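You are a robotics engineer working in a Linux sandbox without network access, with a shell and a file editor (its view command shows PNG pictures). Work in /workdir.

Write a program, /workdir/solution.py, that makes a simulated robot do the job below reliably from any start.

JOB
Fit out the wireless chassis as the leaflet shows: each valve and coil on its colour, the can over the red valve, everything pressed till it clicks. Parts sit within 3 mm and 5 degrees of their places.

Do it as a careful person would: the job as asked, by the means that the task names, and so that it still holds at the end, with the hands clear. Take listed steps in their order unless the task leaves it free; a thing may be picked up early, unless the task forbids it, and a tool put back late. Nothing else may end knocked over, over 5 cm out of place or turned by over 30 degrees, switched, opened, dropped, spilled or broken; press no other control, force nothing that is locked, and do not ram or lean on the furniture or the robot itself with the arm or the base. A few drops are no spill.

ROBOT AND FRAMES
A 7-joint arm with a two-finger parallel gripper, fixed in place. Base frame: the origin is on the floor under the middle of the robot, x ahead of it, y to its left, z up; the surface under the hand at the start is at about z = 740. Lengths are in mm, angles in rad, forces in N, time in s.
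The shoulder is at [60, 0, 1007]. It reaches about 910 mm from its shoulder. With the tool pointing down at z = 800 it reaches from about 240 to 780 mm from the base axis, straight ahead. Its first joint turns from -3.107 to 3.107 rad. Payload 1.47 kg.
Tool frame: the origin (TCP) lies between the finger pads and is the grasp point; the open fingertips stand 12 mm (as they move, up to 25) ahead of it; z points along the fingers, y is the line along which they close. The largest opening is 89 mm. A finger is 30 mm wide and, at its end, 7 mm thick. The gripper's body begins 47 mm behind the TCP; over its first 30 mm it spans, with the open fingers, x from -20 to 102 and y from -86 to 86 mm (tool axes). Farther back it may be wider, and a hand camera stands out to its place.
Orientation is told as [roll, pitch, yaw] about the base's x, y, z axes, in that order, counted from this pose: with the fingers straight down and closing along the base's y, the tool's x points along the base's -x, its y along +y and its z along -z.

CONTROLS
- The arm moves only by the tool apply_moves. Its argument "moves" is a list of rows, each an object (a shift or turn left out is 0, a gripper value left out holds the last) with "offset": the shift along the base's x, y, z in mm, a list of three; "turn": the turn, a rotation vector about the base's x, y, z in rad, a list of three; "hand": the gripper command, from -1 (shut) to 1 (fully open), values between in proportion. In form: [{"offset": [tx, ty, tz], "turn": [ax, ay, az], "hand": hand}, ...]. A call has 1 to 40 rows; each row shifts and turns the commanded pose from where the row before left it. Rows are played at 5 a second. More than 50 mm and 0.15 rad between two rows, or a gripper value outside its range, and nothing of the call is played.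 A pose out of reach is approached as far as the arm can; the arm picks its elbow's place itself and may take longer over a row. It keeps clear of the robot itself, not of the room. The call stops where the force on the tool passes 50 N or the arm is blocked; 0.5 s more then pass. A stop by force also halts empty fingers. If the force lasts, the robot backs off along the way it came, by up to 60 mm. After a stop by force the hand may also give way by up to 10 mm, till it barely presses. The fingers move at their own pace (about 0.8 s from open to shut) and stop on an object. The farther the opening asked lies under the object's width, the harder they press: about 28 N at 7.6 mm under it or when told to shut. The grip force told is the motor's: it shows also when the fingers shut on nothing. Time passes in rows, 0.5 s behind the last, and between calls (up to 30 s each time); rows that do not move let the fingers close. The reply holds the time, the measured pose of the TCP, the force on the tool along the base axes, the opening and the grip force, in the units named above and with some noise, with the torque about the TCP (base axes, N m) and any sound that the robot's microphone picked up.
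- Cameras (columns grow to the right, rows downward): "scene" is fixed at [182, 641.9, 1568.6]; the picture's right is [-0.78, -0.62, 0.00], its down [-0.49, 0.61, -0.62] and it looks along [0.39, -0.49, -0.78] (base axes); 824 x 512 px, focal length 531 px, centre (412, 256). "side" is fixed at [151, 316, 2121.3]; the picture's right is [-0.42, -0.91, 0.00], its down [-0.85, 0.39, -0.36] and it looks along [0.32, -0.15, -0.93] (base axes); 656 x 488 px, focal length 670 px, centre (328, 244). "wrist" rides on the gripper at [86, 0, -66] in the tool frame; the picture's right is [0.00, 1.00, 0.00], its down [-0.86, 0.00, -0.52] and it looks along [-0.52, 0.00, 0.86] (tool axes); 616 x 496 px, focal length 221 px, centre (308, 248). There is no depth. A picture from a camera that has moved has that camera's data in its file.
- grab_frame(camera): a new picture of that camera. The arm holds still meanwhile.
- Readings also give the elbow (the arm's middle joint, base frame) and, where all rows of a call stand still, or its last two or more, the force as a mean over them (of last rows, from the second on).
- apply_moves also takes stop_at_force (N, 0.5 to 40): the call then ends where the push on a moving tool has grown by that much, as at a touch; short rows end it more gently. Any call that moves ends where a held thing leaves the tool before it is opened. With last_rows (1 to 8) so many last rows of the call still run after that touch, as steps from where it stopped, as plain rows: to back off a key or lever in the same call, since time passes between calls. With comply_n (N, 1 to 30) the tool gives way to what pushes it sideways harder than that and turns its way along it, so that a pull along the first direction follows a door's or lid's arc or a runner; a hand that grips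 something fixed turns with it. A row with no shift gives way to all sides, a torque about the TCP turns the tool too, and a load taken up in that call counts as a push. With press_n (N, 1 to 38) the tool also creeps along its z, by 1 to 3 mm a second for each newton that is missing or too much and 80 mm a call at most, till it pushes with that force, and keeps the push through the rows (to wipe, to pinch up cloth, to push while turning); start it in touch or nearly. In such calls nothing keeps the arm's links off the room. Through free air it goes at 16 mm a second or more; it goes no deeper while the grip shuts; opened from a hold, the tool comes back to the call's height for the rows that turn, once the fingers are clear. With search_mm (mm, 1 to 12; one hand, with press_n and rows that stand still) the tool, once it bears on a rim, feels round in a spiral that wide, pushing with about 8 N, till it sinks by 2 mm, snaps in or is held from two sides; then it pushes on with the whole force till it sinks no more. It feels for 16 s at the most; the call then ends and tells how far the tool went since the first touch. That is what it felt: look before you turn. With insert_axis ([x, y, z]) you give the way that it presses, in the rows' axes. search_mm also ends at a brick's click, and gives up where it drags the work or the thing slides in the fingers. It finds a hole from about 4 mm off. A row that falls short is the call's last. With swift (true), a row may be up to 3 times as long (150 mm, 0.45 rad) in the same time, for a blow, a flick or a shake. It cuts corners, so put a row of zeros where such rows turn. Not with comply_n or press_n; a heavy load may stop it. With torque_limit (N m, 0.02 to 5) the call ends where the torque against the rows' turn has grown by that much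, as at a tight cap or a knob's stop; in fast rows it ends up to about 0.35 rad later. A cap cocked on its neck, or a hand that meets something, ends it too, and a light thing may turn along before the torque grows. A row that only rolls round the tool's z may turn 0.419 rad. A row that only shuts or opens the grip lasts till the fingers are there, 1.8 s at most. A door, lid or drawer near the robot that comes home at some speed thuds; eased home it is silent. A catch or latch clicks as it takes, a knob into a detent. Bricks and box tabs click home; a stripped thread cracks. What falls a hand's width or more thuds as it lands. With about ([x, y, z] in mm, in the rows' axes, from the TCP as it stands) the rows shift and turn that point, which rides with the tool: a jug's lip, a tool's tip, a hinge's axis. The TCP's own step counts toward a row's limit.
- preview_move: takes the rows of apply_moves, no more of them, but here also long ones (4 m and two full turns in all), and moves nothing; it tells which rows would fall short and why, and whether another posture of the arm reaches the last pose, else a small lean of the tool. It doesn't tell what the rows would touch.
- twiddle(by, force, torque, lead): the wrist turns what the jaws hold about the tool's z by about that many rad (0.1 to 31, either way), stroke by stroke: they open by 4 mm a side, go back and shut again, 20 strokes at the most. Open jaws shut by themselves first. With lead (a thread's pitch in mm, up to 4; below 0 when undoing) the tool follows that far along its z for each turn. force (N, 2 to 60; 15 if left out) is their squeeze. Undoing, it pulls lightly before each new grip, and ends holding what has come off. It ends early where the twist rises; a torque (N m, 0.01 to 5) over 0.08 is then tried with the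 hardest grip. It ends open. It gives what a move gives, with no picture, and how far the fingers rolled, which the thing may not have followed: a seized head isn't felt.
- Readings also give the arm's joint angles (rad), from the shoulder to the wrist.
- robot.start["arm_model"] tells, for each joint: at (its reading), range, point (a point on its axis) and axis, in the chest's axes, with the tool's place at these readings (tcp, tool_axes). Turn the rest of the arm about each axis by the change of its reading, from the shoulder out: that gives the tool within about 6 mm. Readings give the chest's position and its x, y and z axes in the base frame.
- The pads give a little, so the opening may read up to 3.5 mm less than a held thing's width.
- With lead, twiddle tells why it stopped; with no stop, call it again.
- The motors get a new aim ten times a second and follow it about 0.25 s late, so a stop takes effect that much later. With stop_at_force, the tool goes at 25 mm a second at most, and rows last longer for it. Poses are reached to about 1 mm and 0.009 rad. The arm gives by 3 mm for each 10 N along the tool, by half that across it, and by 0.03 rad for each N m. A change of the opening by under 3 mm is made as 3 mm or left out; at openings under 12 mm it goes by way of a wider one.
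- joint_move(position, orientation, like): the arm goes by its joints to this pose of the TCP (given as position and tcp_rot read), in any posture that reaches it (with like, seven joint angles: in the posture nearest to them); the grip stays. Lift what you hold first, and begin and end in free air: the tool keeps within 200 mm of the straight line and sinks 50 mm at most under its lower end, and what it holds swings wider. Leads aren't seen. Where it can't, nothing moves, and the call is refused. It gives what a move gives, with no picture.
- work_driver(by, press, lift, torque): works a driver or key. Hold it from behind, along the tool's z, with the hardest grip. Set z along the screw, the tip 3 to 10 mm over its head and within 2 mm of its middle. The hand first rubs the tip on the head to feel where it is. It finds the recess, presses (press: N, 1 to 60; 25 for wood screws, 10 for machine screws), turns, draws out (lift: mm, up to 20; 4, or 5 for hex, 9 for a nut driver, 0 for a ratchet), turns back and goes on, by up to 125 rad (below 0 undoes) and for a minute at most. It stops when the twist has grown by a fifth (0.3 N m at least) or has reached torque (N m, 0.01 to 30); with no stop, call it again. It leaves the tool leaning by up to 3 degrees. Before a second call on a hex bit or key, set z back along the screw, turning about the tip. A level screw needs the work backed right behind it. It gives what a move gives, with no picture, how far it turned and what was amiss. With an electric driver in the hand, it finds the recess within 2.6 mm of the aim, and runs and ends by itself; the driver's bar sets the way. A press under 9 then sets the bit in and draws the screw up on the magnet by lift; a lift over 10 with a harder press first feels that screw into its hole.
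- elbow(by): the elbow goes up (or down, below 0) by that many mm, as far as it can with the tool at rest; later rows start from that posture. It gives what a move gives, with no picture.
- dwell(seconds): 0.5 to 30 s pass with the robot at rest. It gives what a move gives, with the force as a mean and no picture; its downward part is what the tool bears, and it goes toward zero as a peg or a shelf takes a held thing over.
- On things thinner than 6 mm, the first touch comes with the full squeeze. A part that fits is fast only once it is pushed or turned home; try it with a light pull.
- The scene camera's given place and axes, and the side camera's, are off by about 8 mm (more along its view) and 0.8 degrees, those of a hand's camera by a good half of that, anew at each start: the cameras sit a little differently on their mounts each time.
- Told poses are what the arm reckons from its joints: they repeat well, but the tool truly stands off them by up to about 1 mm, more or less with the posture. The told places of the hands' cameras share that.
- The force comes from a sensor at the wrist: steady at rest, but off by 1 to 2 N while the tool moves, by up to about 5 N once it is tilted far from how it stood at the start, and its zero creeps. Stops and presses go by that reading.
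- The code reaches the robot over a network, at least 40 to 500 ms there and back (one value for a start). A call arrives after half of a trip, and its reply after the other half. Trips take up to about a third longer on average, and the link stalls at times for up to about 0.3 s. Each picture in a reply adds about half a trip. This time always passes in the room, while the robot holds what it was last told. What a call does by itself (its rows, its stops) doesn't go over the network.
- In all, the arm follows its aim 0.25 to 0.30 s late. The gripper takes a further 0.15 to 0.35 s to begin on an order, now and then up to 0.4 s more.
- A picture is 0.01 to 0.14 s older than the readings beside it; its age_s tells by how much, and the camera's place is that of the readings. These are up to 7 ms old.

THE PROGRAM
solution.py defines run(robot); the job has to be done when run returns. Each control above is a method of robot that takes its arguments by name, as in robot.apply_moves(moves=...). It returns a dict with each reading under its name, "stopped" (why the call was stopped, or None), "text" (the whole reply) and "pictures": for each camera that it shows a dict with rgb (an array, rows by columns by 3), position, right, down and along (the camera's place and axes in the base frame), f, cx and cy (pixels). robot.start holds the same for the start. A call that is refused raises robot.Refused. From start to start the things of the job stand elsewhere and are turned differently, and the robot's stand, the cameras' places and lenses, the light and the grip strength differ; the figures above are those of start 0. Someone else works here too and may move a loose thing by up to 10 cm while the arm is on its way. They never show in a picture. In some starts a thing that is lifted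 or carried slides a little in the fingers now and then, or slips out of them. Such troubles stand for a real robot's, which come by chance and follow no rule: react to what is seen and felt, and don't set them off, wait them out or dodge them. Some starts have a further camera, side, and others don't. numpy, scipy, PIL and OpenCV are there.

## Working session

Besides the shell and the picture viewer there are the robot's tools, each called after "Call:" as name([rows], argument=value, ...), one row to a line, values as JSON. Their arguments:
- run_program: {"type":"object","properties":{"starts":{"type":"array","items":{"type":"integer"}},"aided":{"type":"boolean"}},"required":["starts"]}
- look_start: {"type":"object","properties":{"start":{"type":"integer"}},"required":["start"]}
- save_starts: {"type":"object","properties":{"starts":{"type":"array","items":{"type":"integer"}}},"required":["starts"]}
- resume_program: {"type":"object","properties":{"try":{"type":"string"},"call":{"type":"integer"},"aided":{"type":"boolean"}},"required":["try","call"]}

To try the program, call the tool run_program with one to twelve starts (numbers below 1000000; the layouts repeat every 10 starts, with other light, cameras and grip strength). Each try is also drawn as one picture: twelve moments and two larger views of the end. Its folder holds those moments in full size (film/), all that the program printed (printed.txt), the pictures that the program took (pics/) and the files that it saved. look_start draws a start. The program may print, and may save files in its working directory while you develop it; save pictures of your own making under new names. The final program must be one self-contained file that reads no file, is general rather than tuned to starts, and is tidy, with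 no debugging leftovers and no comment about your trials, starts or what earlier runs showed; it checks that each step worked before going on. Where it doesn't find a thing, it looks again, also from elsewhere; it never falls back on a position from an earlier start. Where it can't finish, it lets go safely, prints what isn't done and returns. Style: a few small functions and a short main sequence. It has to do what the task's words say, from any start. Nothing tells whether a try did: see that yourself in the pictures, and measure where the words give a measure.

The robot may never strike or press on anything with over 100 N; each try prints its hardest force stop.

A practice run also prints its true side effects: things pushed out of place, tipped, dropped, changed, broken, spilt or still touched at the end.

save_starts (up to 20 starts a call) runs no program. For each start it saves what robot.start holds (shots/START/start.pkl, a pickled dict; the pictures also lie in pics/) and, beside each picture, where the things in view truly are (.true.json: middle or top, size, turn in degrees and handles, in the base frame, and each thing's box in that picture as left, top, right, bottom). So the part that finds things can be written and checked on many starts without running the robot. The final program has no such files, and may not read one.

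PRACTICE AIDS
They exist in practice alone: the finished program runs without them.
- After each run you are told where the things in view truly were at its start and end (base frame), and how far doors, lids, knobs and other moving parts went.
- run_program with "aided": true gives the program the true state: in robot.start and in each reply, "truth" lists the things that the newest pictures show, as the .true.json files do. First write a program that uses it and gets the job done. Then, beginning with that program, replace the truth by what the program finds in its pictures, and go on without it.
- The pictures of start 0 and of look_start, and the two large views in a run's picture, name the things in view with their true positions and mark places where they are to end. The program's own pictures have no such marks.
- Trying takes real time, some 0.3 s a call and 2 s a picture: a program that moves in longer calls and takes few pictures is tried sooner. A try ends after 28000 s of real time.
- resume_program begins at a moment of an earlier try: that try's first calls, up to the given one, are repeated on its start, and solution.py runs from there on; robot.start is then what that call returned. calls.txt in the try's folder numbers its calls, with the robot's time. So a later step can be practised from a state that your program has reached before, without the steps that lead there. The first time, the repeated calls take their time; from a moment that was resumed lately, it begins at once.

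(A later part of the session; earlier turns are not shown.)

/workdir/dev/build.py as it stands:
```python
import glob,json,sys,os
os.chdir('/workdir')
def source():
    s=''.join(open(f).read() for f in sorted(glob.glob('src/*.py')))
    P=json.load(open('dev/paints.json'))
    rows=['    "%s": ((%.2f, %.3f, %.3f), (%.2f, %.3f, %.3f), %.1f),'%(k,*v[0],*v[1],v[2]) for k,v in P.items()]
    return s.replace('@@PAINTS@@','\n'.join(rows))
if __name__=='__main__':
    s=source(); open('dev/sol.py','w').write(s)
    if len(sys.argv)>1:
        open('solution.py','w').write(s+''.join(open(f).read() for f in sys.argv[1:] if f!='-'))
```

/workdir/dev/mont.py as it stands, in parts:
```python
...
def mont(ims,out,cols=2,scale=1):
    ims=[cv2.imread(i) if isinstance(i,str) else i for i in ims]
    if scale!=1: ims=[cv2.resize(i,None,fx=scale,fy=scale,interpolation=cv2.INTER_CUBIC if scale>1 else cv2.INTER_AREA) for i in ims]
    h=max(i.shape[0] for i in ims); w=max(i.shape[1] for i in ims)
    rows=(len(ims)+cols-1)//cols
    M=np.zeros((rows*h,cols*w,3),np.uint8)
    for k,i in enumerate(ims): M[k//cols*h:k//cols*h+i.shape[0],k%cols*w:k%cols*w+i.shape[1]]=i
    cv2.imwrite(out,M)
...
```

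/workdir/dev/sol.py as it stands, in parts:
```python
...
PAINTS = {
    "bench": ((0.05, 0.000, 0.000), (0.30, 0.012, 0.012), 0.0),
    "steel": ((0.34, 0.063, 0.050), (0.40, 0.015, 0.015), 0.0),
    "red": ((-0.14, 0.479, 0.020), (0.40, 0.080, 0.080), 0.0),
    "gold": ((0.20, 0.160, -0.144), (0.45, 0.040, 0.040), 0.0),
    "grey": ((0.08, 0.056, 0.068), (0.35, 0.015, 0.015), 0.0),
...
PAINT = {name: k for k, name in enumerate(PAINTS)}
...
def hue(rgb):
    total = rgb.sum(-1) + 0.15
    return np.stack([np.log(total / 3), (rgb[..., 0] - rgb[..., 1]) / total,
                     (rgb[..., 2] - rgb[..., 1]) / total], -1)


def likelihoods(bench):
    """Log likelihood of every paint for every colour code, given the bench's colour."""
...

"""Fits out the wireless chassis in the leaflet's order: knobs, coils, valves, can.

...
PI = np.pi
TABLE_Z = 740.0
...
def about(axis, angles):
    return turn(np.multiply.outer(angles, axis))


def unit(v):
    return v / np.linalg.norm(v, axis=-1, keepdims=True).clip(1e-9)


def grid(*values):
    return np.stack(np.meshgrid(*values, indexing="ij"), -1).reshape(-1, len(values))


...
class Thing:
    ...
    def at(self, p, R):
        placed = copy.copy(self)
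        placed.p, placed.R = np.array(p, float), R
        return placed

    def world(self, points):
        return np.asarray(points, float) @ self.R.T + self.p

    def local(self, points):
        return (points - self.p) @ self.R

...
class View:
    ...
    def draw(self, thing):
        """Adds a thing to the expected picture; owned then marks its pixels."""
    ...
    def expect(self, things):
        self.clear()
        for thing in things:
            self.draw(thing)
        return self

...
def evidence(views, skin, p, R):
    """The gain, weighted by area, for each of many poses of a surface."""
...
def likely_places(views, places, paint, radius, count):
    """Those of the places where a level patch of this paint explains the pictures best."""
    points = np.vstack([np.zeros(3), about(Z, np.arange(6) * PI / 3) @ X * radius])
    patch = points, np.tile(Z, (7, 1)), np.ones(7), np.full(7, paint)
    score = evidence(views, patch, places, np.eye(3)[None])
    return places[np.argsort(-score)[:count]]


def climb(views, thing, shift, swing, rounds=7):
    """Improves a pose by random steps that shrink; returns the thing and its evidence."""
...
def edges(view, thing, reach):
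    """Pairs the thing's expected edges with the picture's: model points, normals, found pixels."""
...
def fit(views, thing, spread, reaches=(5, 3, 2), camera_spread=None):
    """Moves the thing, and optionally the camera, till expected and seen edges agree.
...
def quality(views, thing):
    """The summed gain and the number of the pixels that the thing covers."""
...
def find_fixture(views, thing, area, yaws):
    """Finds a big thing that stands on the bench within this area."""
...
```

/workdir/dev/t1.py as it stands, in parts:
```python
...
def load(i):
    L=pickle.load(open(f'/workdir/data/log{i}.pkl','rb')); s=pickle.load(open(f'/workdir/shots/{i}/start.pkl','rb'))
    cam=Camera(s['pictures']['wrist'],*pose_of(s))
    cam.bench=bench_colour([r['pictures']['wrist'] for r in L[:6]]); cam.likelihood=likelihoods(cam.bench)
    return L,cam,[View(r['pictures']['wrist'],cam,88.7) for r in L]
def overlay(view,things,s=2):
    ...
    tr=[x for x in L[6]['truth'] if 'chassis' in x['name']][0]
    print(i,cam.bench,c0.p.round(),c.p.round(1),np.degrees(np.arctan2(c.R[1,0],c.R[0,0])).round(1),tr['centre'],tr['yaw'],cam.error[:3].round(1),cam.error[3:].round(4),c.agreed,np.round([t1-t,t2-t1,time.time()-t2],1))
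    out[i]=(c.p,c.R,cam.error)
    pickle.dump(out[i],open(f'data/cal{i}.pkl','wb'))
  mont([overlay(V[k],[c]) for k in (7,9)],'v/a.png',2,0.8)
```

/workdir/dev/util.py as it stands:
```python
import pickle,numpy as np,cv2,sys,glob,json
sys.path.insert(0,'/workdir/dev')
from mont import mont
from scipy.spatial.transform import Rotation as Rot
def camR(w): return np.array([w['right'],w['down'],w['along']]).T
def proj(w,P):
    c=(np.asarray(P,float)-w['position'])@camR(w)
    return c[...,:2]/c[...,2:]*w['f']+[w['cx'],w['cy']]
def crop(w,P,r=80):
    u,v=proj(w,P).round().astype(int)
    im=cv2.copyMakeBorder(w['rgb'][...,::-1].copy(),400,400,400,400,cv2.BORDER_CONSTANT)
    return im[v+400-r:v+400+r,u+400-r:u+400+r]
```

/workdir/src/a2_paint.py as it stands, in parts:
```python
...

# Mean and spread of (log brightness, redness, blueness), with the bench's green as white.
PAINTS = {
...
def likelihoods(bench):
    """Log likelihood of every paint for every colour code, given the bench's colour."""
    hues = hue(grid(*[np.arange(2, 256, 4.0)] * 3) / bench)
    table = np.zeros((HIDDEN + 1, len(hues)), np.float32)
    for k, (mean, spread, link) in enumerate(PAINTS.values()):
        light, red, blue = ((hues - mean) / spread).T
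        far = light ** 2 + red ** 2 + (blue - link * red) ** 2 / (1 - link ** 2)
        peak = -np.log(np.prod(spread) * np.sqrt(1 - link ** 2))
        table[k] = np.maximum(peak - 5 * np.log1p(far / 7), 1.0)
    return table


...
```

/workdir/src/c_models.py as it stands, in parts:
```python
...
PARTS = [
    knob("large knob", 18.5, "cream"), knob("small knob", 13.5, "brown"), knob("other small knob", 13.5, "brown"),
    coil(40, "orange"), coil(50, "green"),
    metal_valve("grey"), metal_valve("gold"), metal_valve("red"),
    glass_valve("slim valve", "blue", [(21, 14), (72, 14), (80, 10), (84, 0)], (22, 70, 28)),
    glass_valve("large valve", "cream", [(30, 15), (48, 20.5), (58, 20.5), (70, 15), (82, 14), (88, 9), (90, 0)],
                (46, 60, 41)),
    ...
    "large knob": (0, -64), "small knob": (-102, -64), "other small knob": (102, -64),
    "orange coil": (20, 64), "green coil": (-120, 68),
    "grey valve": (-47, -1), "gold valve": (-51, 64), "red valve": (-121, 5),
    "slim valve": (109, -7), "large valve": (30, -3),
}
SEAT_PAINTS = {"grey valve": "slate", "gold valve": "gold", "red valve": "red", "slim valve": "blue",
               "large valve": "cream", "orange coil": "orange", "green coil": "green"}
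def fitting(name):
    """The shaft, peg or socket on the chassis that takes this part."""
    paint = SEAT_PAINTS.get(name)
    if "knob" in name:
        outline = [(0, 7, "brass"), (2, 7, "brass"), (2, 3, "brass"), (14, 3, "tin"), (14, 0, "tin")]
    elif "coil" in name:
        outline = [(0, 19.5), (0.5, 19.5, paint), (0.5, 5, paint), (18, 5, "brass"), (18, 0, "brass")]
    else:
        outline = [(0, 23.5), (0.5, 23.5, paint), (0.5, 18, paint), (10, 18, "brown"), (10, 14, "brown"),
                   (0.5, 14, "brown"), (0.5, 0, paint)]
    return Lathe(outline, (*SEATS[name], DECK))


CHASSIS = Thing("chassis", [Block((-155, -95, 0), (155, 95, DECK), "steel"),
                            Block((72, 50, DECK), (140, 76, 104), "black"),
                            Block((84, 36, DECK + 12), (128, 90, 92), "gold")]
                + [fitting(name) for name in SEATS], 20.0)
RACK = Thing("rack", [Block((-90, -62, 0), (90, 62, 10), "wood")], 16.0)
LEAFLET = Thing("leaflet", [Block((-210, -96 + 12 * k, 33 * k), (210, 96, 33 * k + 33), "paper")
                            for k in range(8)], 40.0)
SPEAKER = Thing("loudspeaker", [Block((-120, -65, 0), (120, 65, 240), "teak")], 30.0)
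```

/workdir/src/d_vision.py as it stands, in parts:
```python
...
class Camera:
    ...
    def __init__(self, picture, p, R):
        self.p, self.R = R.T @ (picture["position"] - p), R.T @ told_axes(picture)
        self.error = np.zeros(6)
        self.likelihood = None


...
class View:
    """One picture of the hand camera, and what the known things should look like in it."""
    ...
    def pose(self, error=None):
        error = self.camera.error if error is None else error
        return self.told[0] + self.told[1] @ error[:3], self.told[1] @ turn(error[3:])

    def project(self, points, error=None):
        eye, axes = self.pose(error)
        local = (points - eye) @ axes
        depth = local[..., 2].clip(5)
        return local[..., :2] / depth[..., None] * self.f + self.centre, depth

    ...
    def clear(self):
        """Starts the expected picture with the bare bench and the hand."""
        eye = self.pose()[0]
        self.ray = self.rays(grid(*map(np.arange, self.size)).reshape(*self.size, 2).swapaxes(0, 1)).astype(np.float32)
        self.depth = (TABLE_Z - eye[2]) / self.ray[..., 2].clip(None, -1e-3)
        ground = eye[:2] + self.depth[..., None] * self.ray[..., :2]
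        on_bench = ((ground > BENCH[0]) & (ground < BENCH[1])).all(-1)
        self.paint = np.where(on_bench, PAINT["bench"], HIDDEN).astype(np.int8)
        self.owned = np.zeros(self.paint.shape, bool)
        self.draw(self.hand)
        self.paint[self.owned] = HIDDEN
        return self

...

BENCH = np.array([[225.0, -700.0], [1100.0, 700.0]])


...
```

```bash
cd /workdir; python3 - <<'EOF'
s=open('src/c_models.py').read()
a=s.index('DECK = '); b=s.index('SEAT_PAINTS')
s=s[:a]+'''DECK = 45.0
SEATS = {
    "large knob": (0, -64), "small knob": (-101, -64), "other small knob": (101, -64),
    "orange coil": (20.1, 62.9), "green coil": (-118.9, 66.9),
    "grey valve": (-46.5, -1.5), "gold valve": (-50.4, 63), "red valve": (-119, 4.5),
    "slim valve": (108.7, -7.6), "large valve": (30.1, -3.5),
}
'''+s[b:]
s=s.replace('[(0, 7, "brass"), (2, 7, "brass"), (2, 3, "brass"), (14, 3, "tin"), (14, 0, "tin")]','[(0, 7), (1.7, 7, "brass"), (1.7, 2.8, "brass"), (14, 2.8, "tin"), (14, 0, "tin")]')
s=s.replace('[(0, 19.5), (0.5, 19.5, paint), (0.5, 5, paint), (18, 5, "brass"), (18, 0, "brass")]','[(0, 19.1), (0.8, 19.1, paint), (0.8, 5.4, paint), (18.4, 5.4, "brass"), (18.4, 0, "brass")]')
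s=s.replace('''[(0, 23.5), (0.5, 23.5, paint), (0.5, 18, paint), (10, 18, "brown"), (10, 14, "brown"),
                   (0.5, 14, "brown"), (0.5, 0, paint)]''','''[(0, 23.4), (0.8, 23.4, paint), (0.8, 18.3, paint), (10.5, 18.3, "brown"), (10.5, 13.9, "brown"),
                   (1.2, 13.9, "brown"), (1.2, 0, paint)]''')
open('src/c_models.py','w').write(s)
EOF
cat > src/e_find.py <<'EOF'

def floor_at(points, fixtures):
    """Height of what a part would rest on at these places."""
    height = np.full(len(points), TABLE_Z)
    for thing in fixtures:
        block = thing.solids[0]
        over = (np.abs(thing.local(points) - block.middle)[:, :2] < block.half[:2]).all(1)
        if thing.name in ("chassis", "rack"):
            height[over] = thing.p[2] + 2 * block.half[2] + 4
    return height


def guesses(views, part, places, fixtures):
    """The best few poses of a part, standing or lying, at any of these places."""
    places = np.column_stack([places, np.zeros(len(places))])
    places[:, 2] = floor_at(places, fixtures) + part.radius
    places = likely_places(views, places, part.paint, 0.6 * part.radius, 70)
    lying = about(Z, np.arange(20) * PI / 10) @ about(Y, PI / 2)
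    attitudes = np.concatenate([[np.eye(3), about(X, PI)], lying])
    p, R = np.repeat(places, len(attitudes), 0), np.tile(attitudes, (len(places), 1, 1))
    p[:, 2] += np.abs(R[:, 2, 2]) * (part.length / 2 - part.radius)
    score = evidence(views, part.skin, p, R)
    found = []
    for _ in range(4):
        k = score.argmax()
        found.append(climb(views, part.at(p[k], R[k]), (6, 6, 4), (0.15, 0.15, 0.15)))
        score[(np.linalg.norm(p - p[k], axis=1) < 25) & (R[:, :, 2] @ R[k, :, 2] > 0.6)] = -np.inf
    return sorted(found, key=lambda f: -f[1])


def flipped(part):
    return part.at(part.p, part.R @ about(X, PI))


def settle(views, part):
    """Fits a roughly placed part to the pictures' edges and notes how well it explains them."""
    part = fit(views, part, (4, 4, 4, 0.1, 0.1, 0.1), (5, 3, 2))
    part.total, part.pixels = quality(views, part)
    return part


def find_part(views, part, places, fixtures):
    """The pose that explains the pictures best."""
    rough = guesses(views, part, places, fixtures)
    tries = [guess for guess, score in rough[:2] if score >= 0.7 * rough[0][1]] or [rough[0][0]]
    tries = [settle(views, guess) for guess in tries]
    best = max(tries, key=lambda t: t.total)
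    return max(best, settle(views, flipped(best)), key=lambda t: t.total)


def find_all(views, parts, places, fixtures):
    """Places the parts one by one, the most evident first, so that no two claim the same pixels."""
    found, rough = {}, {part.name: guesses(views, part, places, fixtures)[0] for part in parts}
    while rough:
        guess, score = rough.pop(max(rough, key=lambda name: rough[name][1]))
        if evidence(views, guess.skin, guess.p[None], guess.R[None])[0] < score - 0.1 * abs(score):
            rough[guess.name] = guesses(views, guess, places, fixtures)[0]
            continue
        found[guess.name] = find_part(views, guess, around(guess.p, 20), fixtures)
        for view in views:
            view.draw(found[guess.name])
    return found


def around(p, reach, step=6.0):
    return grid(*[np.arange(-reach, reach + 1, step)] * 2) + p[:2]

EOF
cat > dev/t3.py <<'EOF'
from t1 import *
ALIAS={'large control knob':'large knob','small control knob':'small knob','orange tuning coil':'orange coil','green tuning coil':'green coil','grey radio valve':'grey valve','gold radio valve':'gold valve','red radio valve':'red valve','slim glass valve':'slim valve','large glass valve':'large valve','screening can':'can','valve rack':'rack','wireless leaflet':'leaflet','extension loudspeaker':'loudspeaker','wireless chassis':'chassis'}
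def truths(L):
    T={}
    for r in L:
        for t in r['truth']:
            k=ALIAS.get(t['name']); 
            if k and not any(np.linalg.norm(np.subtract(t['centre'],o['centre']))<5 for o in T.setdefault(k,[])): T[k].append(t)
    return T
def err(T,f):
    ts=T.get(f.name.replace('other ',''))
    if not ts: return np.full(3,99),{'tilt':0,'yaw':0}
    t=min(ts,key=lambda t:np.linalg.norm(f.p-t['centre'])); return f.p-t['centre'],t
if __name__=='__main__':
  for i in map(int,sys.argv[1:]):
    L,cam,V=load(i); p,R,cam.error=pickle.load(open(f'data/cal{i}.pkl','rb')); c=CHASSIS.at(p,R); T=truths(L); t=time.time()
    S=V[:6]; fx=[c]
    for v in S: v.expect(fx)
    for th,area,yaws in ((LEAFLET,((780,-400),(1060,400)),np.radians(np.arange(-130,-49,10))),(SPEAKER,((780,-700),(1060,700)),np.arange(18)*PI/18),(RACK,((300,-600),(850,600)),np.arange(18)*PI/18)):
        f=find_fixture(S,th,area,yaws); fx.append(f)
        e,tt=err(T,f); print(i,f.name,f.p.round(),e[:2].round(),np.degrees(np.arctan2(f.R[1,0],f.R[0,0])).round(),tt['yaw'],end=' | ')
        for v in S: v.draw(f)
    t1=time.time()
    F=find_all(S,PARTS,grid(np.arange(260,930,8.),np.arange(-640,680,8.)),fx)
    print(round(t1-t,1),round(time.time()-t1,1))
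    G={};ims=[];o=''
    for n,f in F.items():
        e,tt=err(T,f)
        W=[v for v,r in zip(V,L) if 'at' in r and np.linalg.norm(r['at']-tt.get('centre',0))<5]
        for v in W: v.expect(fx+[g for m,g in F.items() if m!=n])
        g=find_part(W,f,around(f.p,24),fx); G[n]=g; e2,_=err(T,g)
        fl=settle(W,flipped(g)); tl=np.degrees(np.arccos(g.R[2,2]))
        bad=np.abs(e).max()>4 or np.abs(e2).max()>2.2 or abs(tl-tt['tilt'])>4 or f.R[:,2]@g.R[:,2]<.97 or (g.total-fl.total)/g.pixels<0.1
        if bad: print('   ',n,e.round(),round(f.total/max(f.pixels,1),1),e2.round(1),round(tl),tt['tilt'],'dot',(f.R[:,2]@g.R[:,2]).round(2),'q',round(g.total/g.pixels,2),round(fl.total/g.pixels,2))
        o+=' %.1f'%(g.total/g.pixels)
    print('  q',o)
    pickle.dump(({f.name:(f.p,f.R) for f in fx},{n:(g.p,g.R) for n,g in G.items()}),open(f'data/fit{i}.pkl','wb'))
EOF
python3 dev/build.py; cd dev; export OMP_NUM_THREADS=1 OPENBLAS_NUM_THREADS=1; python3 t1.py 10 11 12 13 14 15 16 17 18 19 | cut -c1-130; (python3 t3.py 10 11 12 13 14 > /tmp/a.txt 2>&1 & python3 t3.py 15 16 17 18 19 > /tmp/b.txt 2>&1; wait); cat /tmp/a.txt /tmp/b.txt
```

```text
10 [87. 95. 72.] [559.  53. 740.] [561.7  57.4 739.4] -89.7 [563.0, 57.0, 792.0] -90.0 [ -1.    1.7 -10.5] [ 0.0016  0.0007 -0.000
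11 [76. 85. 65.] [514.  10. 740.] [506.6  10.8 739.5] -161.3 [507.0, 10.0, 792.0] -161.0 [-2.5  2.4  6.4] [ 0.0076  0.0026 -0.0046
12 [82. 92. 70.] [534. 116. 740.] [525.3 116.4 739.3] 2.6 [525.0, 118.0, 792.0] 3.0 [1.8 5.9 2.7] [ 0.0028 -0.002  -0.0003] 5088 [
13 [126. 139. 105.] [553.   6. 740.] [544.4  14.7 739.3] 99.4 [542.0, 16.0, 792.0] 100.0 [-4.3  4.7  6. ] [0.0107 0.0007 0.0043] 3
14 [ 98. 108.  83.] [457. -13. 740.] [455.8  -7.6 739.6] 9.2 [456.0, -7.0, 792.0] 9.0 [-5.2  2.2  7.2] [ 0.0145 -0.0012  0.003 ] 5
15 [ 96. 104.  76.] [422.  18. 740.] [429.2  23.2 739.7] -80.6 [429.0, 23.0, 792.0] -81.0 [ 0.2  1.7 -0.2] [0.0094 0.0044 0.0011] 
16 [78. 88. 66.] [480.  69. 740.] [480.2  61.6 739.1] 17.1 [480.0, 62.0, 792.0] 17.0 [ 5.8  4.  -8.4] [ 0.0108  0.0037 -0.0008] 52
17 [97. 97. 68.] [501. -16. 740.] [499.1 -14.1 739.5] -2.9 [499.0, -14.0, 792.0] -3.0 [ 0.4  1.9 -2.5] [-0.0026 -0.002   0.0026] 5
18 [88. 96. 73.] [488. 126. 740.] [482.9 129.3 739.7] -178.3 [483.0, 128.0, 792.0] -178.0 [-3.8  4.1  2.4] [ 0.0009 -0.0003 -0.003
19 [ 99. 111.  83.] [466.  31. 740.] [465.5  34.8 739.6] -52.1 [465.0, 36.0, 792.0] -52.0 [-3.4 -0.6 -3.8] [-0.0058  0.0026 -0.005
/workdir/dev/t3.py:34: RuntimeWarning: invalid value encountered in scalar divide
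  if bad: print('   ',n,e.round(),round(f.total/max(f.pixels,1),1),e2.round(1),round(tl),tt['tilt'],'dot',(f.R[:,2]@g.R[:,2]).round(2),'q',round(g.total/g.pixels,2),round(fl.total/g.pixels,2))
/workdir/dev/t3.py:35: RuntimeWarning: invalid value encountered in scalar divide
  o+=' %.1f'%(g.total/g.pixels)
10 leaflet [914.  22. 740.] [-24.  11.] -96.0 -96.0 | 10 loudspeaker [961. 604. 740.] [-1. 54.] 99.0 -78.0 | 10 rack [ 532. -303.  740.] [-1. -4.] 116.0 -63.0 | 2.5 5.9
    can [ -244. -1073.    -9.] 5.7 [ -267.8 -1096.7    15. ] 0 90 dot 0.05 q nan nan
    large knob [-0.  1.  2.] 5.9 [-0.7  1.1  2.2] 10 0 dot 0.98 q 6.49 6.32
    small knob [-0.  0.  2.] 3.0 [-0.7 -0.1  0.4] 6 0 dot 1.0 q 2.94 2.92
    orange coil [-0.  2.  0.] 3.7 [-0.1  0.6  0.5] 89 90 dot 1.0 q 4.59 4.49
    other small knob [-0.  0. -1.] 2.8 [-0.9  0.1  2.6] 1 0 dot -1.0 q 3.27 3.27
  q  6.2 nan 5.5 5.7 6.5 4.3 2.6 2.9 4.6 3.3 1.7
11 leaflet [900. 125. 740.] [-26.   1.] -99.0 -100.0 | 11 loudspeaker [940. 640. 740.] [-22.  90.] 0.0 -78.0 | 11 rack [ 621. -283.  740.] [ 3. -3.] 90.0 -90.0 | 2.3 6.2
    can [1. 1. 0.] 4.4 [0.9 0.4 0.1] 90 90 dot 1.0 q 4.63 4.6
    large knob [0. 0. 2.] 6.5 [0.4 0.1 2.3] 0 0 dot 1.0 q 6.94 6.77
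    small knob [0. 1. 2.] 3.8 [-0.3  0.6  3.3] 5 0 dot 1.0 q 4.01 3.9
    other small knob [0. 0. 0.] 3.0 [ 0.3 -0.  -3.5] 174 0 dot 0.98 q 3.21 3.2
  q  4.6 5.6 6.9 6.3 5.6 4.5 3.7 4.2 2.6 4.0 3.2
12 leaflet [880. -21. 740.] [-21.  -7.] -76.0 -77.0 | 12 loudspeaker [945. 561. 740.] [-17.  11.] 113.0 -78.0 | 12 rack [ 614. -254.  740.] [ 2. -4.] 89.0 -90.0 | 2.6 6.0
    can [ -71. -942.   -1.] 6.0 [ -95.2 -965.6   15. ] 0 90 dot -0.08 q nan nan
    large knob [ 1. -1.  2.] 5.7 [ 0.5 -0.3  3.3] 0 0 dot 0.99 q 6.57 6.41
    small knob [ 1. -2. -0.] 3.4 [ 0.5 -0.5  2.3] 6 0 dot -0.01 q 4.4 4.27
    other small knob [-0. -1.  2.] 4.0 [-0.1 -0.3  1. ] 7 0 dot -0.07 q 3.92 3.81
  q  5.6 nan 5.7 3.4 4.7 6.6 5.4 4.7 2.4 4.4 3.9
13 leaflet [ 890. -107.  740.] [-23.   3.] -80.0 -80.0 | 13 loudspeaker [ 946. -185.  740.] [ -16. -635.] 83.0 -78.0 | 13 rack [ 509. -332.  740.] [ 2. -2.] 84.0 -94.0 | 2.5 6.4
    large valve [ 1. -4.  2.] 5.5 [-0.4  0.3 -8.6] 87 82 dot 1.0 q 6.02 4.89
    can [-505.  309.   -5.] 4.3 [-529.5  284.6   15. ] 0 90 dot -0.21 q nan nan
    grey valve [ 1. -3.  1.] 5.6 [ 0.6 -1.3 -3.7] 99 90 dot 0.98 q 6.05 4.99
    gold valve [ 2. -3.  0.] 4.5 [-0.  -0.8 -3.9] 90 90 dot 1.0 q 4.84 3.29
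    large knob [3. 0. 3.] 4.4 [-0.2  1.  -2.4] 9 0 dot 0.96 q 4.86 4.73
    orange coil [3. 0. 1.] 2.8 [-1.3 -1.2 -6.1] 94 90 dot 1.0 q 3.98 3.89
    green coil [ 3. -3.  1.] 1.7 [ 1.4 -0.9 -5.7] 91 90 dot 1.0 q 2.02 1.94
    small knob [ 3. -2.  1.] 3.8 [-0.6  0.3 -2.5] 12 0 dot 0.94 q 4.18 4.13
    red valve [-0. -4.  1.] 3.0 [-0.7 -0.8 -5. ] 92 90 dot 1.0 q 3.21 1.95
    other small knob [2. 1. 1.] 4.1 [-0.7  0.8 -3.5] 14 0 dot -0.14 q 3.04 3.1
  q  6.0 nan 6.1 5.3 4.8 4.9 4.0 2.0 4.2 3.2 3.0
14 leaflet [912. -43. 740.] [-25.  -2.] -80.0 -80.0 | 14 loudspeaker [960. 680. 740.] [ -2. 180.] 10.0 -78.0 | 14 rack [ 632. -293.  740.] [ 3. -4.] 90.0 -90.0 | 2.6 6.5
    can [-1.  1.  2.] 4.2 [-0.1  2.6  4. ] 91 90 dot 1.0 q 4.37 4.28
    small knob [0. 0. 2.] 3.3 [-0.5 -0.5  1.4] 6 0 dot 1.0 q 3.31 3.3
    other small knob [-0.  0.  2.] 4.0 [-0.8 -0.2  2.8] 1 0 dot 1.0 q 3.93 3.88
  q  4.4 5.5 5.5 5.0 4.9 3.2 6.0 2.6 3.3 3.9 4.2
/workdir/dev/t3.py:34: RuntimeWarning: invalid value encountered in scalar divide
  if bad: print('   ',n,e.round(),round(f.total/max(f.pixels,1),1),e2.round(1),round(tl),tt['tilt'],'dot',(f.R[:,2]@g.R[:,2]).round(2),'q',round(g.total/g.pixels,2),round(fl.total/g.pixels,2))
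/workdir/dev/t3.py:35: RuntimeWarning: invalid value encountered in scalar divide
  o+=' %.1f'%(g.total/g.pixels)
15 leaflet [903. -40. 740.] [-25.  -4.] -97.0 -97.0 | 15 loudspeaker [960. -20. 740.] [  -2. -520.] 100.0 -78.0 | 15 rack [ 616. -303.  740.] [ 4. -3.] 90.0 -90.0 | 2.4 7.1
    can [-1.  3.  7.] 4.3 [2.7 3.6 0.1] 82 90 dot 0.99 q 4.2 4.18
    orange coil [1. 1. 4.] 3.9 [0.3 0.7 2.3] 89 90 dot 1.0 q 4.58 4.36
    large knob [0. 1. 5.] 6.4 [0.2 1.2 2.3] 5 0 dot 1.0 q 6.86 6.73
    small knob [2. 1. 3.] 3.8 [0.8 0.8 2.8] 0 0 dot 1.0 q 4.27 4.19
    other small knob [0. 1. 2.] 4.0 [0.5 0.7 2.6] 1 0 dot -0.14 q 4.18 4.09
  q  5.6 4.2 5.4 5.3 4.5 3.6 4.6 2.4 6.9 4.3 4.2
16 leaflet [907.  60. 740.] [-22.   5.] -98.0 -99.0 | 16 loudspeaker [951. 587. 740.] [-11.  37.] 110.0 -78.0 | 16 rack [ 539. -208.  740.] [ 1. -2.] 77.0 -104.0 | 2.5 6.5
    can [ -254. -1209.    -8.] 5.6 [ -277.5 -1233.4    15. ] 0 90 dot -0.07 q nan nan
    large knob [ 1. -0.  1.] 6.5 [0.  0.1 2.1] 8 0 dot 0.99 q 6.93 6.74
    small knob [1. 1. 1.] 3.5 [-0.1  0.7  1.4] 12 0 dot 0.99 q 4.66 4.5
    other small knob [ 0.  1. -2.] 2.8 [ 0.5  1.  -1.6] 176 0 dot 0.98 q 3.21 3.2
  q  nan 5.6 5.9 6.9 4.6 5.6 4.3 3.5 4.7 2.2 3.2
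17 leaflet [903. -51. 740.] [-23.  -1.] -86.0 -86.0 | 17 loudspeaker [ 958. -162.  740.] [  -4. -612.] 89.0 -78.0 | 17 rack [ 612. -294.  740.] [ 3. -3.] 79.0 -101.0 | 2.5 6.1
    can [ 1. -0.  1.] 4.4 [ 0.7 -0.7  1.1] 90 90 dot 1.0 q 4.61 4.51
    large knob [1. 0. 3.] 5.3 [0.8 0.1 2.6] 4 0 dot 1.0 q 6.12 5.97
    large valve [-465.  932.  -13.] 4.5 [-488.8  907.9   26. ] 0 82 dot -0.04 q nan nan
    small knob [ 1.  1. -1.] 3.0 [0.7 1.5 1.3] 86 0 dot -0.09 q 2.64 2.56
    other small knob [ 0.  1. -2.] 3.0 [ 0.5 -0.1  1.2] 3 0 dot -1.0 q 3.13 3.12
  q  4.6 5.2 5.5 6.1 nan 4.4 3.5 4.6 2.1 2.6 3.1
18 leaflet [910.  10. 740.] [-17.  -0.] -91.0 -95.0 | 18 loudspeaker [940. 640. 740.] [-22.  40.] 0.0 -78.0 | 18 rack [ 614. -201.  740.] [ 2. -1.] 90.0 -90.0 | 2.4 6.4
    can [-0. -0.  2.] 4.5 [-1.4 -0.8  0.6] 89 90 dot 1.0 q 4.87 4.84
    large knob [0. 1. 3.] 6.4 [-0.1  0.8  2.3] 2 0 dot 1.0 q 6.92 6.73
    small knob [1. 1. 2.] 3.7 [-0.1  0.3 -2. ] 174 0 dot -1.0 q 3.29 3.29
    other small knob [1. 1. 2.] 3.7 [0.  0.4 2. ] 8 0 dot 1.0 q 4.41 4.27
  q  4.9 5.9 5.7 5.1 6.9 4.7 3.6 2.1 4.6 3.3 4.4
19 leaflet [852.  56. 740.] [-21. -14.] -92.0 -92.0 | 19 loudspeaker [954. 122. 740.] [  -8. -428.] 49.0 -78.0 | 19 rack [ 535. -278.  740.] [ 2. -7.] 76.0 -104.0 | 2.8 6.6
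    can [ 2.  1. 14.] 3.8 [ 0.4 -0.3  0.9] 90 90 dot 1.0 q 4.27 4.2
    large knob [ 1. -1.  3.] 5.8 [ 0.2 -0.6  3.1] 1 0 dot 1.0 q 5.78 5.64
    gold valve [ 2. -1.  3.] 3.9 [ 0.3 -1.1  2.7] 90 90 dot 1.0 q 4.51 3.15
    red valve [ 1. -1.  3.] 2.9 [ 0.3 -0.6  2.2] 90 90 dot 1.0 q 3.7 2.37
    small knob [ 1. -0. -2.] 2.5 [ 0.6 -0.8  2.5] 3 0 dot -1.0 q 3.53 3.52
    other small knob [  -25. -1001.    -2.] 2.4 [  -78.9 -1013.2    -4.2] 10 0 dot -0.97 q 1.39 1.39
  q  4.3 5.2 5.7 5.4 5.8 4.5 3.7 4.1 2.2 3.5 1.4
```

```bash
cd /workdir; python3 - <<'EOF'
s=open('src/d_vision.py').read()
s=s.replace('''BENCH = np.array([[225.0, -700.0], [1100.0, 700.0]])
''','''def bench_bounds(views):
    """The corners of the bench's top, as far as the pictures show it."""
    xs, ys = np.arange(0, 1300, 10.0), np.arange(-1000, 1000, 10.0)
    green = np.zeros(len(xs) * len(ys), bool)
    for view in views:
        u, v = view.project(grid(xs, ys, [TABLE_Z]))[0].round().astype(int).T
        inside = (u >= 0) & (u < view.size[0]) & (v >= 0) & (v < view.size[1] / 2 + 30)
        green[inside] |= view.camera.likelihood[:, view.code[v[inside], u[inside]]].argmax(0) == PAINT["bench"]
    green = cv2.morphologyEx(green.reshape(len(xs), -1).astype(np.uint8), cv2.MORPH_OPEN, np.ones((7, 7)))
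    xs, ys = xs[green.sum(1) > 20], ys[green.sum(0) > 20]
    return np.array([[xs.min() + 10, ys.min() + 10], [xs.max() - 10, ys.max() - 10]])
''')
s=s.replace("((ground > BENCH[0]) & (ground < BENCH[1])).all(-1)","((ground > self.camera.bench[0]) & (ground < self.camera.bench[1])).all(-1)")
s=s.replace("self.likelihood = None","self.likelihood = self.bench = None")
open('src/d_vision.py','w').write(s)
s=open('dev/t1.py').read()
s=s.replace("cam.bench=bench_colour","cam.col=bench_colour").replace("likelihoods(cam.bench)","likelihoods(cam.col)")
s=s.replace("    return L,cam,[View(r['pictures']['wrist'],cam,88.7) for r in L]","    V=[View(r['pictures']['wrist'],cam,88.7) for r in L]; cam.bench=bench_bounds(V[:6]); return L,cam,V")
s=s.replace("print(i,cam.bench,","print(i,cam.bench.ravel(),")
open('dev/t1.py','w').write(s)
EOF
cat > dev/t4.py <<'EOF'
from t3 import *
# colour statistics and profile corrections from good fits
H={k:[] for k in PAINTS}; names=list(PAINTS); PR={}; rect={}
byname={p.name:p for p in PARTS}; FX={t.name:t for t in (CHASSIS,RACK,LEAFLET,SPEAKER)}
rng=np.random.default_rng(0)
for i in range(10,20):
    L,cam,V=load(i); _,_,cam.error=pickle.load(open(f'data/cal{i}.pkl','rb')); T=truths(L)
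    fx,G=pickle.load(open(f'data/fit{i}.pkl','rb'))
    fixt=[CHASSIS.at(*fx['chassis'])]
    for n in ('rack','leaflet','loudspeaker'):
        t=T[n][0]; fixt.append(FX[n].at(t['centre'][:2]+[740],about(Z,np.radians(t['yaw']))))
    parts=[]
    for n,(p,R) in G.items():
        g=byname[n].at(p,R); e,t=err(T,g)
        if np.abs(e).max()<10:
            if 'knob' in n: g=g.at(t['centre'],np.eye(3))
            parts.append(g)
    for v,r in zip(V,L):
        v.expect(fixt+parts); h=hue(v.rgb/cam.col)
        for k,n in enumerate(names):
            m=cv2.erode((v.paint==k).astype(np.uint8),np.ones((3,3)) if n!='bench' else np.ones((7,7)))>0
            x=h[m]; H[n].append(x[rng.permutation(len(x))[:400]])
    for g in parts:
        W=[v for v,r in zip(V,L) if 'at' in r and np.linalg.norm(r['at']-g.p)<12]
        for v in W: v.expect(fixt+[o for o in parts if o is not g])
        t=err(T,g)[1]
        g=fit(W,g.at(t['centre'],g.R),(.5,.5,.2,.03,.03,.03) if 'knob' not in g.name else (.5,.5,.1,0,0,0),(3,2))
        for v in W:
            a=g.R[:,2]; w=unit(v.pose()[0]-g.p)
            if abs(a@w)<0.3:
                s=unit(np.cross(a,w)); zz,rr=np.meshgrid(np.arange(-50,50,.25),np.arange(-25,25,.25))
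                m=v.project(g.p+zz[...,None]*a+rr[...,None]*s)[0].astype(np.float32)
                rect.setdefault(g.name,[]).append(cv2.remap(v.rgb/cam.col*[92,104,80],m[...,0],m[...,1],cv2.INTER_CUBIC))
P={}
for n in names:
    x=np.concatenate(H[n]); mu=np.median(x,0); C=np.cov(x.T)
    for it in range(20):
        d=x-mu; far=np.einsum('ij,jk,ik->i',d,np.linalg.inv(C),d); w=10/(7+far)*(far<30)
        mu=w@x/w.sum(); d=x-mu; C=(d*w[:,None]).T@d/(far<30).sum()
    sd=np.sqrt(np.diag(C)); P[n]=[mu.tolist(),sd.tolist(),float(np.clip(C[1,2]/sd[1]/sd[2],-.8,.8))]
    print(n,len(x),mu.round(3),sd.round(3),np.round([C[1,2]/sd[1]/sd[2],C[0,1]/sd[0]/sd[1],C[0,2]/sd[0]/sd[2]],2),(far>30).mean().round(2))
if 'save' in sys.argv: json.dump(P,open('/workdir/dev/paints.json','w'))
ims=[]
for n,l in rect.items():
    im=(np.median(l,0)*1.3).clip(0,255).astype(np.uint8)[...,::-1].copy(); o=byname[n].outline
    im=cv2.resize(im,None,fx=1.4,fy=1.4); cv2.polylines(im,[((o+[50,25])*5.6).astype(np.int32)],False,(255,255,0))
    for z in range(0,91,10): cv2.line(im,(int((z-byname[n].length/2+50)*5.6),0),(int((z-byname[n].length/2+50)*5.6),10),(255,255,255))
    for r in range(5,25,5): cv2.line(im,(0,int((25-r)*5.6)),(10,int((25-r)*5.6)),(255,255,255))
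    ims.append(im)
mont(ims,'v/a.png',3)
EOF
python3 dev/build.py; cd dev; export OMP_NUM_THREADS=1 OPENBLAS_NUM_THREADS=1; python3 t4.py save 2>&1 | tail -20
```

```text
bench 136000 [0.083 0.003 0.004] [0.194 0.006 0.012] [0.73 0.46 0.85] 0.02
steel 111231 [0.26  0.049 0.04 ] [0.45  0.015 0.027] [0.35 0.33 0.96] 0.01
red 76283 [-0.129  0.368  0.015] [0.247 0.075 0.017] [-0.87 -0.53  0.73] 0.03
gold 98925 [ 0.004  0.153 -0.112] [0.325 0.021 0.031] [-0.56 -0.71  0.41] 0.05
grey 53116 [0.098 0.048 0.065] [0.194 0.004 0.009] [-0.57 -0.44  0.78] 0.08
slate 37527 [-0.087  0.051  0.066] [0.223 0.004 0.006] [-0.37 -0.23  0.49] 0.07
cream 98743 [0.585 0.063 0.023] [0.277 0.009 0.017] [-0.63 -0.48  0.72] 0.05
blue 64094 [-0.215 -0.008  0.216] [0.27  0.028 0.048] [-0.92  0.34 -0.38] 0.05
green 85325 [-0.048 -0.076 -0.057] [0.288 0.032 0.034] [0.94 0.66 0.83] 0.04
orange 81045 [ 0.19   0.24  -0.057] [0.221 0.035 0.029] [-0.96 -0.67  0.63] 0.06
brown 113065 [-0.675  0.157 -0.008] [0.521 0.055 0.042] [-0.44 -0.4   0.72] 0.06
black 104968 [-0.668  0.075  0.025] [0.468 0.022 0.039] [-0.83 -0.36  0.58] 0.08
wood 90033 [ 0.393  0.117 -0.028] [0.164 0.01  0.009] [-0.84 -0.69  0.73] 0.06
glass 87129 [0.217 0.039 0.051] [0.166 0.008 0.009] [0.09 0.   0.51] 0.02
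paper 96855 [0.653 0.053 0.056] [0.218 0.005 0.008] [-0.74 -0.53  0.83] 0.17
brass 58883 [-0.172  0.155 -0.123] [0.466 0.093 0.064] [-0.16 -0.24  0.79] 0.0
tin 50490 [0.48  0.047 0.049] [0.387 0.017 0.028] [-0.2  -0.18  0.95] 0.07
inside 17530 [-0.26   0.049  0.042] [0.347 0.011 0.022] [-0.23 -0.27  0.7 ] 0.03
teak 41507 [-0.676  0.168 -0.063] [0.367 0.065 0.025] [-0.83 -0.4   0.49] 0.01
```

View /workdir/v/a.png

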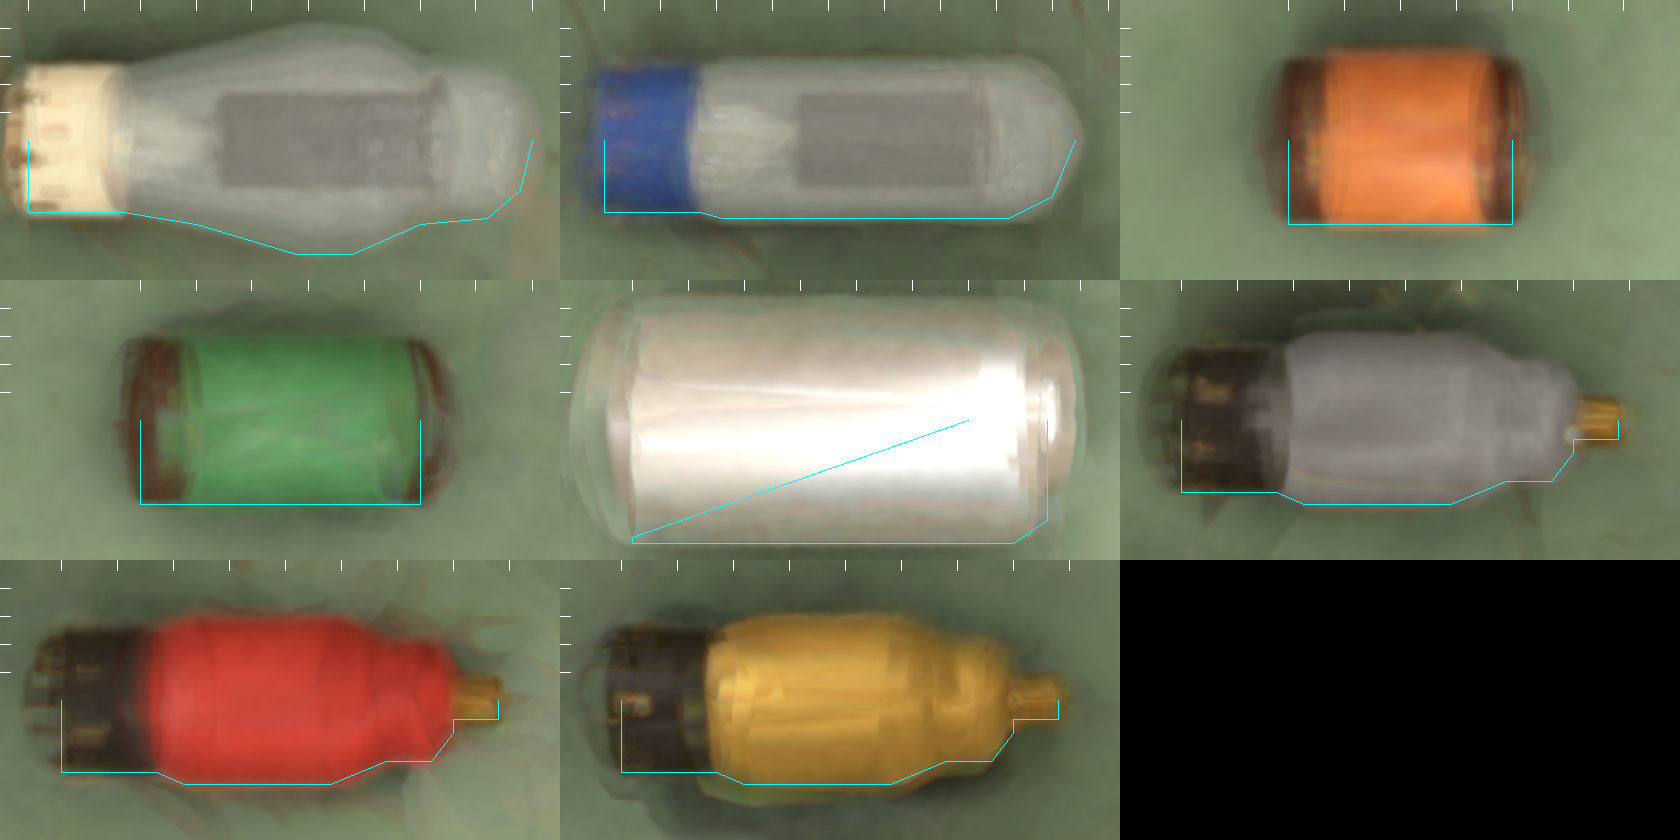

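```bash
cd /workdir; python3 - <<'EOF'
s=open('src/a2_paint.py').read()
s=s.replace('''    for k, (mean, spread, link) in enumerate(PAINTS.values()):
        light, red, blue = ((hues - mean) / spread).T
        far = light ** 2 + red ** 2 + (blue - link * red) ** 2 / (1 - link ** 2)
        peak = -np.log(np.prod(spread) * np.sqrt(1 - link ** 2))
        table[k] = np.maximum(peak - 5 * np.log1p(far / 7), 1.0)
''','''    for k, (mean, spread, (a, b, c)) in enumerate(PAINTS.values()):
        root = np.linalg.cholesky(np.outer(spread, spread) * [[1, a, b], [a, 1, c], [b, c, 1]])
        far = (np.linalg.solve(root, (hues - mean).T) ** 2).sum(0)
        table[k] = np.maximum(-np.log(root.diagonal()).sum() - 4 * np.log1p(far / 5), 1.0)
''').replace("# Mean and spread of","# Mean, spread and correlations of")
open('src/a2_paint.py','w').write(s)
s=open('dev/build.py').read()
s=s.replace("(%.2f, %.3f, %.3f), %.1f),'%(k,*v[0],*v[1],v[2])","(%.2f, %.3f, %.3f), (%.2f, %.2f, %.2f)),'%(k,*v[0],*v[1],*v[2])")
open('dev/build.py','w').write(s)
s=open('dev/t4.py').read()
s=s.replace("sd=np.sqrt(np.diag(C)); P[n]=[mu.tolist(),sd.tolist(),float(np.clip(C[1,2]/sd[1]/sd[2],-.8,.8))]","C=C*1.1+np.diag([.12,.005,.005])**2; sd=np.sqrt(np.diag(C)); K=C/np.outer(sd,sd); P[n]=[mu.tolist(),sd.tolist(),[K[0,1],K[0,2],K[1,2]]]")
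open('dev/t4.py','w').write(s)
import json
P=json.load(open('dev/paints.json'))
for k in P: P[k][2]=[0,0,P[k][2]]
json.dump(P,open('dev/paints.json','w'))
EOF
cat > dev/t5.py <<'EOF'
from t3 import *
byname={p.name:p for p in PARTS}; rows={}
for i in range(10,20):
    L,cam,V=load(i); _,_,cam.error=pickle.load(open(f'data/cal{i}.pkl','rb')); T=truths(L)
    fx,G=pickle.load(open(f'data/fit{i}.pkl','rb'))
    fixt=[CHASSIS.at(*fx['chassis']),RACK.at(*fx['rack'])]
    parts=[byname[n].at(p,R) for n,(p,R) in G.items()]
    for g in parts:
        e,t=err(T,g)
        if np.abs(e).max()>6: continue
        W=[v for v,r in zip(V,L) if 'at' in r and np.linalg.norm(r['at']-g.p)<12]
        for v in W: v.expect(fixt+[o for o in parts if o is not g])
        kn='knob' in g.name
        g=fit(W,g.at(t['centre'],np.eye(3) if kn else g.R),(2,2,.05,0,0,0) if kn else (2,2,.05,.05,.05,.05),(3,2))
        key='metal' if g.name.split()[0] in('red','gold','grey') else g.name.replace('other ','')
        for vi,v in enumerate(W):
            P,n,px=edges(v,g,3)
            f=lambda Q:((v.project(g.world(Q))[0]-px)*n).sum(1)
            r=f(P); D=np.stack([(f(P+0.01*e)-r)/0.01 for e in np.eye(3)],1)
            o=g.outline; q=np.c_[P[:,2],np.hypot(P[:,0],P[:,1])]; d=o[1:]-o[:-1]
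            tt=(((q[:,None]-o[:-1])*d).sum(-1)/(d*d).sum(-1)).clip(0,1); dist=np.linalg.norm(o[:-1]+tt[...,None]*d-q[:,None],axis=-1); j=dist.argmin(1); tt=tt[np.arange(len(j)),j]
            A=np.zeros((len(P),len(o),2)); Dz=np.c_[D[:,2],(D[:,:2]*unit(P[:,:2])).sum(1)]
            A[np.arange(len(j)),j]+=(1-tt)[:,None]*Dz; A[np.arange(len(j)),j+1]+=tt[:,None]*Dz
            B=np.c_[D@g.R.T[:,:2]]  # free shift in x,y for this view
            w=1/(1+(r/.8)**2); Pm=lambda M:M-B@np.linalg.solve(B.T@(B*w[:,None])+np.eye(2),(B*w[:,None]).T@M)
            rows.setdefault(key,[g,[],[]]); rows[key][1].append(Pm(A.reshape(len(P),-1))); rows[key][2].append(Pm(r))
for key,(g,A,r) in rows.items():
    A=np.vstack(A); r=np.concatenate(r); x=np.zeros(A.shape[1])
    for it in range(6):
        w=1/(1+((r+A@x)/.5)**2); x=-np.linalg.solve(A.T@(A*w[:,None])+8*np.eye(len(x)),A.T@(w*r))
    print(key,np.median(np.abs(r)).round(2),np.median(np.abs(r+A@x)).round(2),[tuple(v) for v in (g.outline+[g.length/2,0]+x.reshape(-1,2)).round(1).tolist()])
EOF
python3 dev/build.py; cd dev; export OMP_NUM_THREADS=1 OPENBLAS_NUM_THREADS=1; python3 t4.py save >/dev/null 2>&1; python3 build.py;  python3 t1.py 10 11 12 13 14 15 16 17 18 19 | cut -c1-170; python3 t5.py
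```

```text
10 [ 210. -590.  960.  690.] [559.  54. 740.] [561.6  57.4 739.5] -89.7 [563.0, 57.0, 792.0] -90.0 [ -1.1   1.7 -10.5] [ 0.0018  0.0008 -0.0002] 5428 [0.4 1.9 3.3]
11 [ 210. -610.  970.  710.] [509.   6. 740.] [506.6  10.8 739.5] -161.3 [507.0, 10.0, 792.0] -161.0 [-2.5  2.4  6.4] [ 0.0076  0.0027 -0.0045] 5603 [0.3 1.8 3.3]
12 [ 210. -610.  980.  710.] [531. 115. 740.] [525.3 116.4 739.4] 2.6 [525.0, 118.0, 792.0] 3.0 [1.9 5.9 2.8] [ 0.0031 -0.0021 -0.0007] 5263 [0.3 1.9 3.4]
13 [ 210. -710.  960.  610.] [552.   5. 740.] [542.   16.1 739.5] 99.5 [542.0, 16.0, 792.0] 100.0 [-5.8  6.5  7.3] [0.0102 0.0018 0.0019] 4875 [0.3 1.8 3.3]
14 [ 200. -660.  960.  650.] [457. -15. 740.] [455.8  -7.7 739.5] 9.2 [456.0, -7.0, 792.0] 9.0 [-5.1  2.1  7.4] [ 0.0144 -0.0017  0.0028] 5559 [0.3 1.8 3.3]
15 [ 210. -650.  920.  660.] [423.  18. 740.] [429.2  23.1 739.7] -80.6 [429.0, 23.0, 792.0] -81.0 [ 0.4  1.6 -0. ] [0.0092 0.0038 0.0012] 5093 [0.4 1.8 3.3]
16 [ 210. -590.  960.  700.] [480.  68. 740.] [480.3  61.5 739.1] 17.1 [480.0, 62.0, 792.0] 17.0 [ 5.9  3.8 -8.3] [ 0.0103  0.0031 -0.0012] 5653 [0.3 1.8 3.2]
17 [ 210. -700.  930.  610.] [502. -16. 740.] [499.2 -14.2 739.6] -2.9 [499.0, -14.0, 792.0] -3.0 [ 0.6  1.9 -2.3] [-0.0025 -0.0027  0.0021] 5421 [0.3 1.8 3.1]
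18 [ 210. -560.  960.  760.] [489. 129. 740.] [482.9 129.3 739.8] -178.3 [483.0, 128.0, 792.0] -178.0 [-3.8  4.2  2.4] [ 0.0014 -0.0001 -0.0037] 5741 [0.3 1.7 3.3]
19 [ 210. -600.  910.  700.] [466.  31. 740.] [465.5  34.8 739.8] -52.2 [465.0, 36.0, 792.0] -52.0 [-3.3 -0.5 -3.8] [-0.0054  0.0023 -0.0049] 5691 [0.3 1.8 3.3]
large valve 0.62 0.45 [(-0.1, 0.0), (0.0, 13.2), (16.9, 13.4), (29.6, 15.7), (48.0, 20.3), (58.2, 20.3), (70.3, 14.9), (82.2, 13.9), (87.7, 9.0), (90.2, -0.0)]
slim valve 0.51 0.39 [(-0.3, -0.0), (-0.2, 13.0), (16.8, 13.4), (21.0, 14.3), (72.3, 14.3), (80.0, 10.5), (84.4, 0.2)]
metal 0.49 0.34 [(0.0, 0.0), (-0.2, 12.9), (16.5, 13.1), (22.5, 15.3), (48.9, 15.5), (58.2, 11.4), (65.7, 10.8), (69.4, 5.5), (69.6, 4.4), (77.8, 4.2), (78.4, 0.0)]
large knob 0.68 0.23 [(0.0, 0.0), (0.0, 3.5), (0.6, 18.2), (18.3, 18.6), (19.8, 18.1), (20.0, 0.0)]
small knob 0.63 0.26 [(0.0, 0.0), (0.0, 3.5), (1.0, 13.4), (18.0, 13.6), (19.6, 12.9), (20.0, 0.0)]
orange coil 0.53 0.29 [(-0.0, 0.0), (-0.0, 5.5), (-0.0, 14.7), (7.1, 15.8), (35.4, 15.8), (40.4, 14.4), (40.1, 11.1), (40.1, 0.0)]
green coil 0.43 0.32 [(-0.0, 0.0), (-0.3, 5.8), (-0.1, 14.7), (7.1, 15.4), (45.5, 15.5), (50.3, 14.3), (50.4, 11.2), (50.1, 0.0)]
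can 0.29 0.3 [(60.0, 0.0), (0.1, 21.0), (-0.2, 21.9), (68.2, 22.1), (73.7, 17.9), (74.2, 10.5), (74.0, 0.0)]
```

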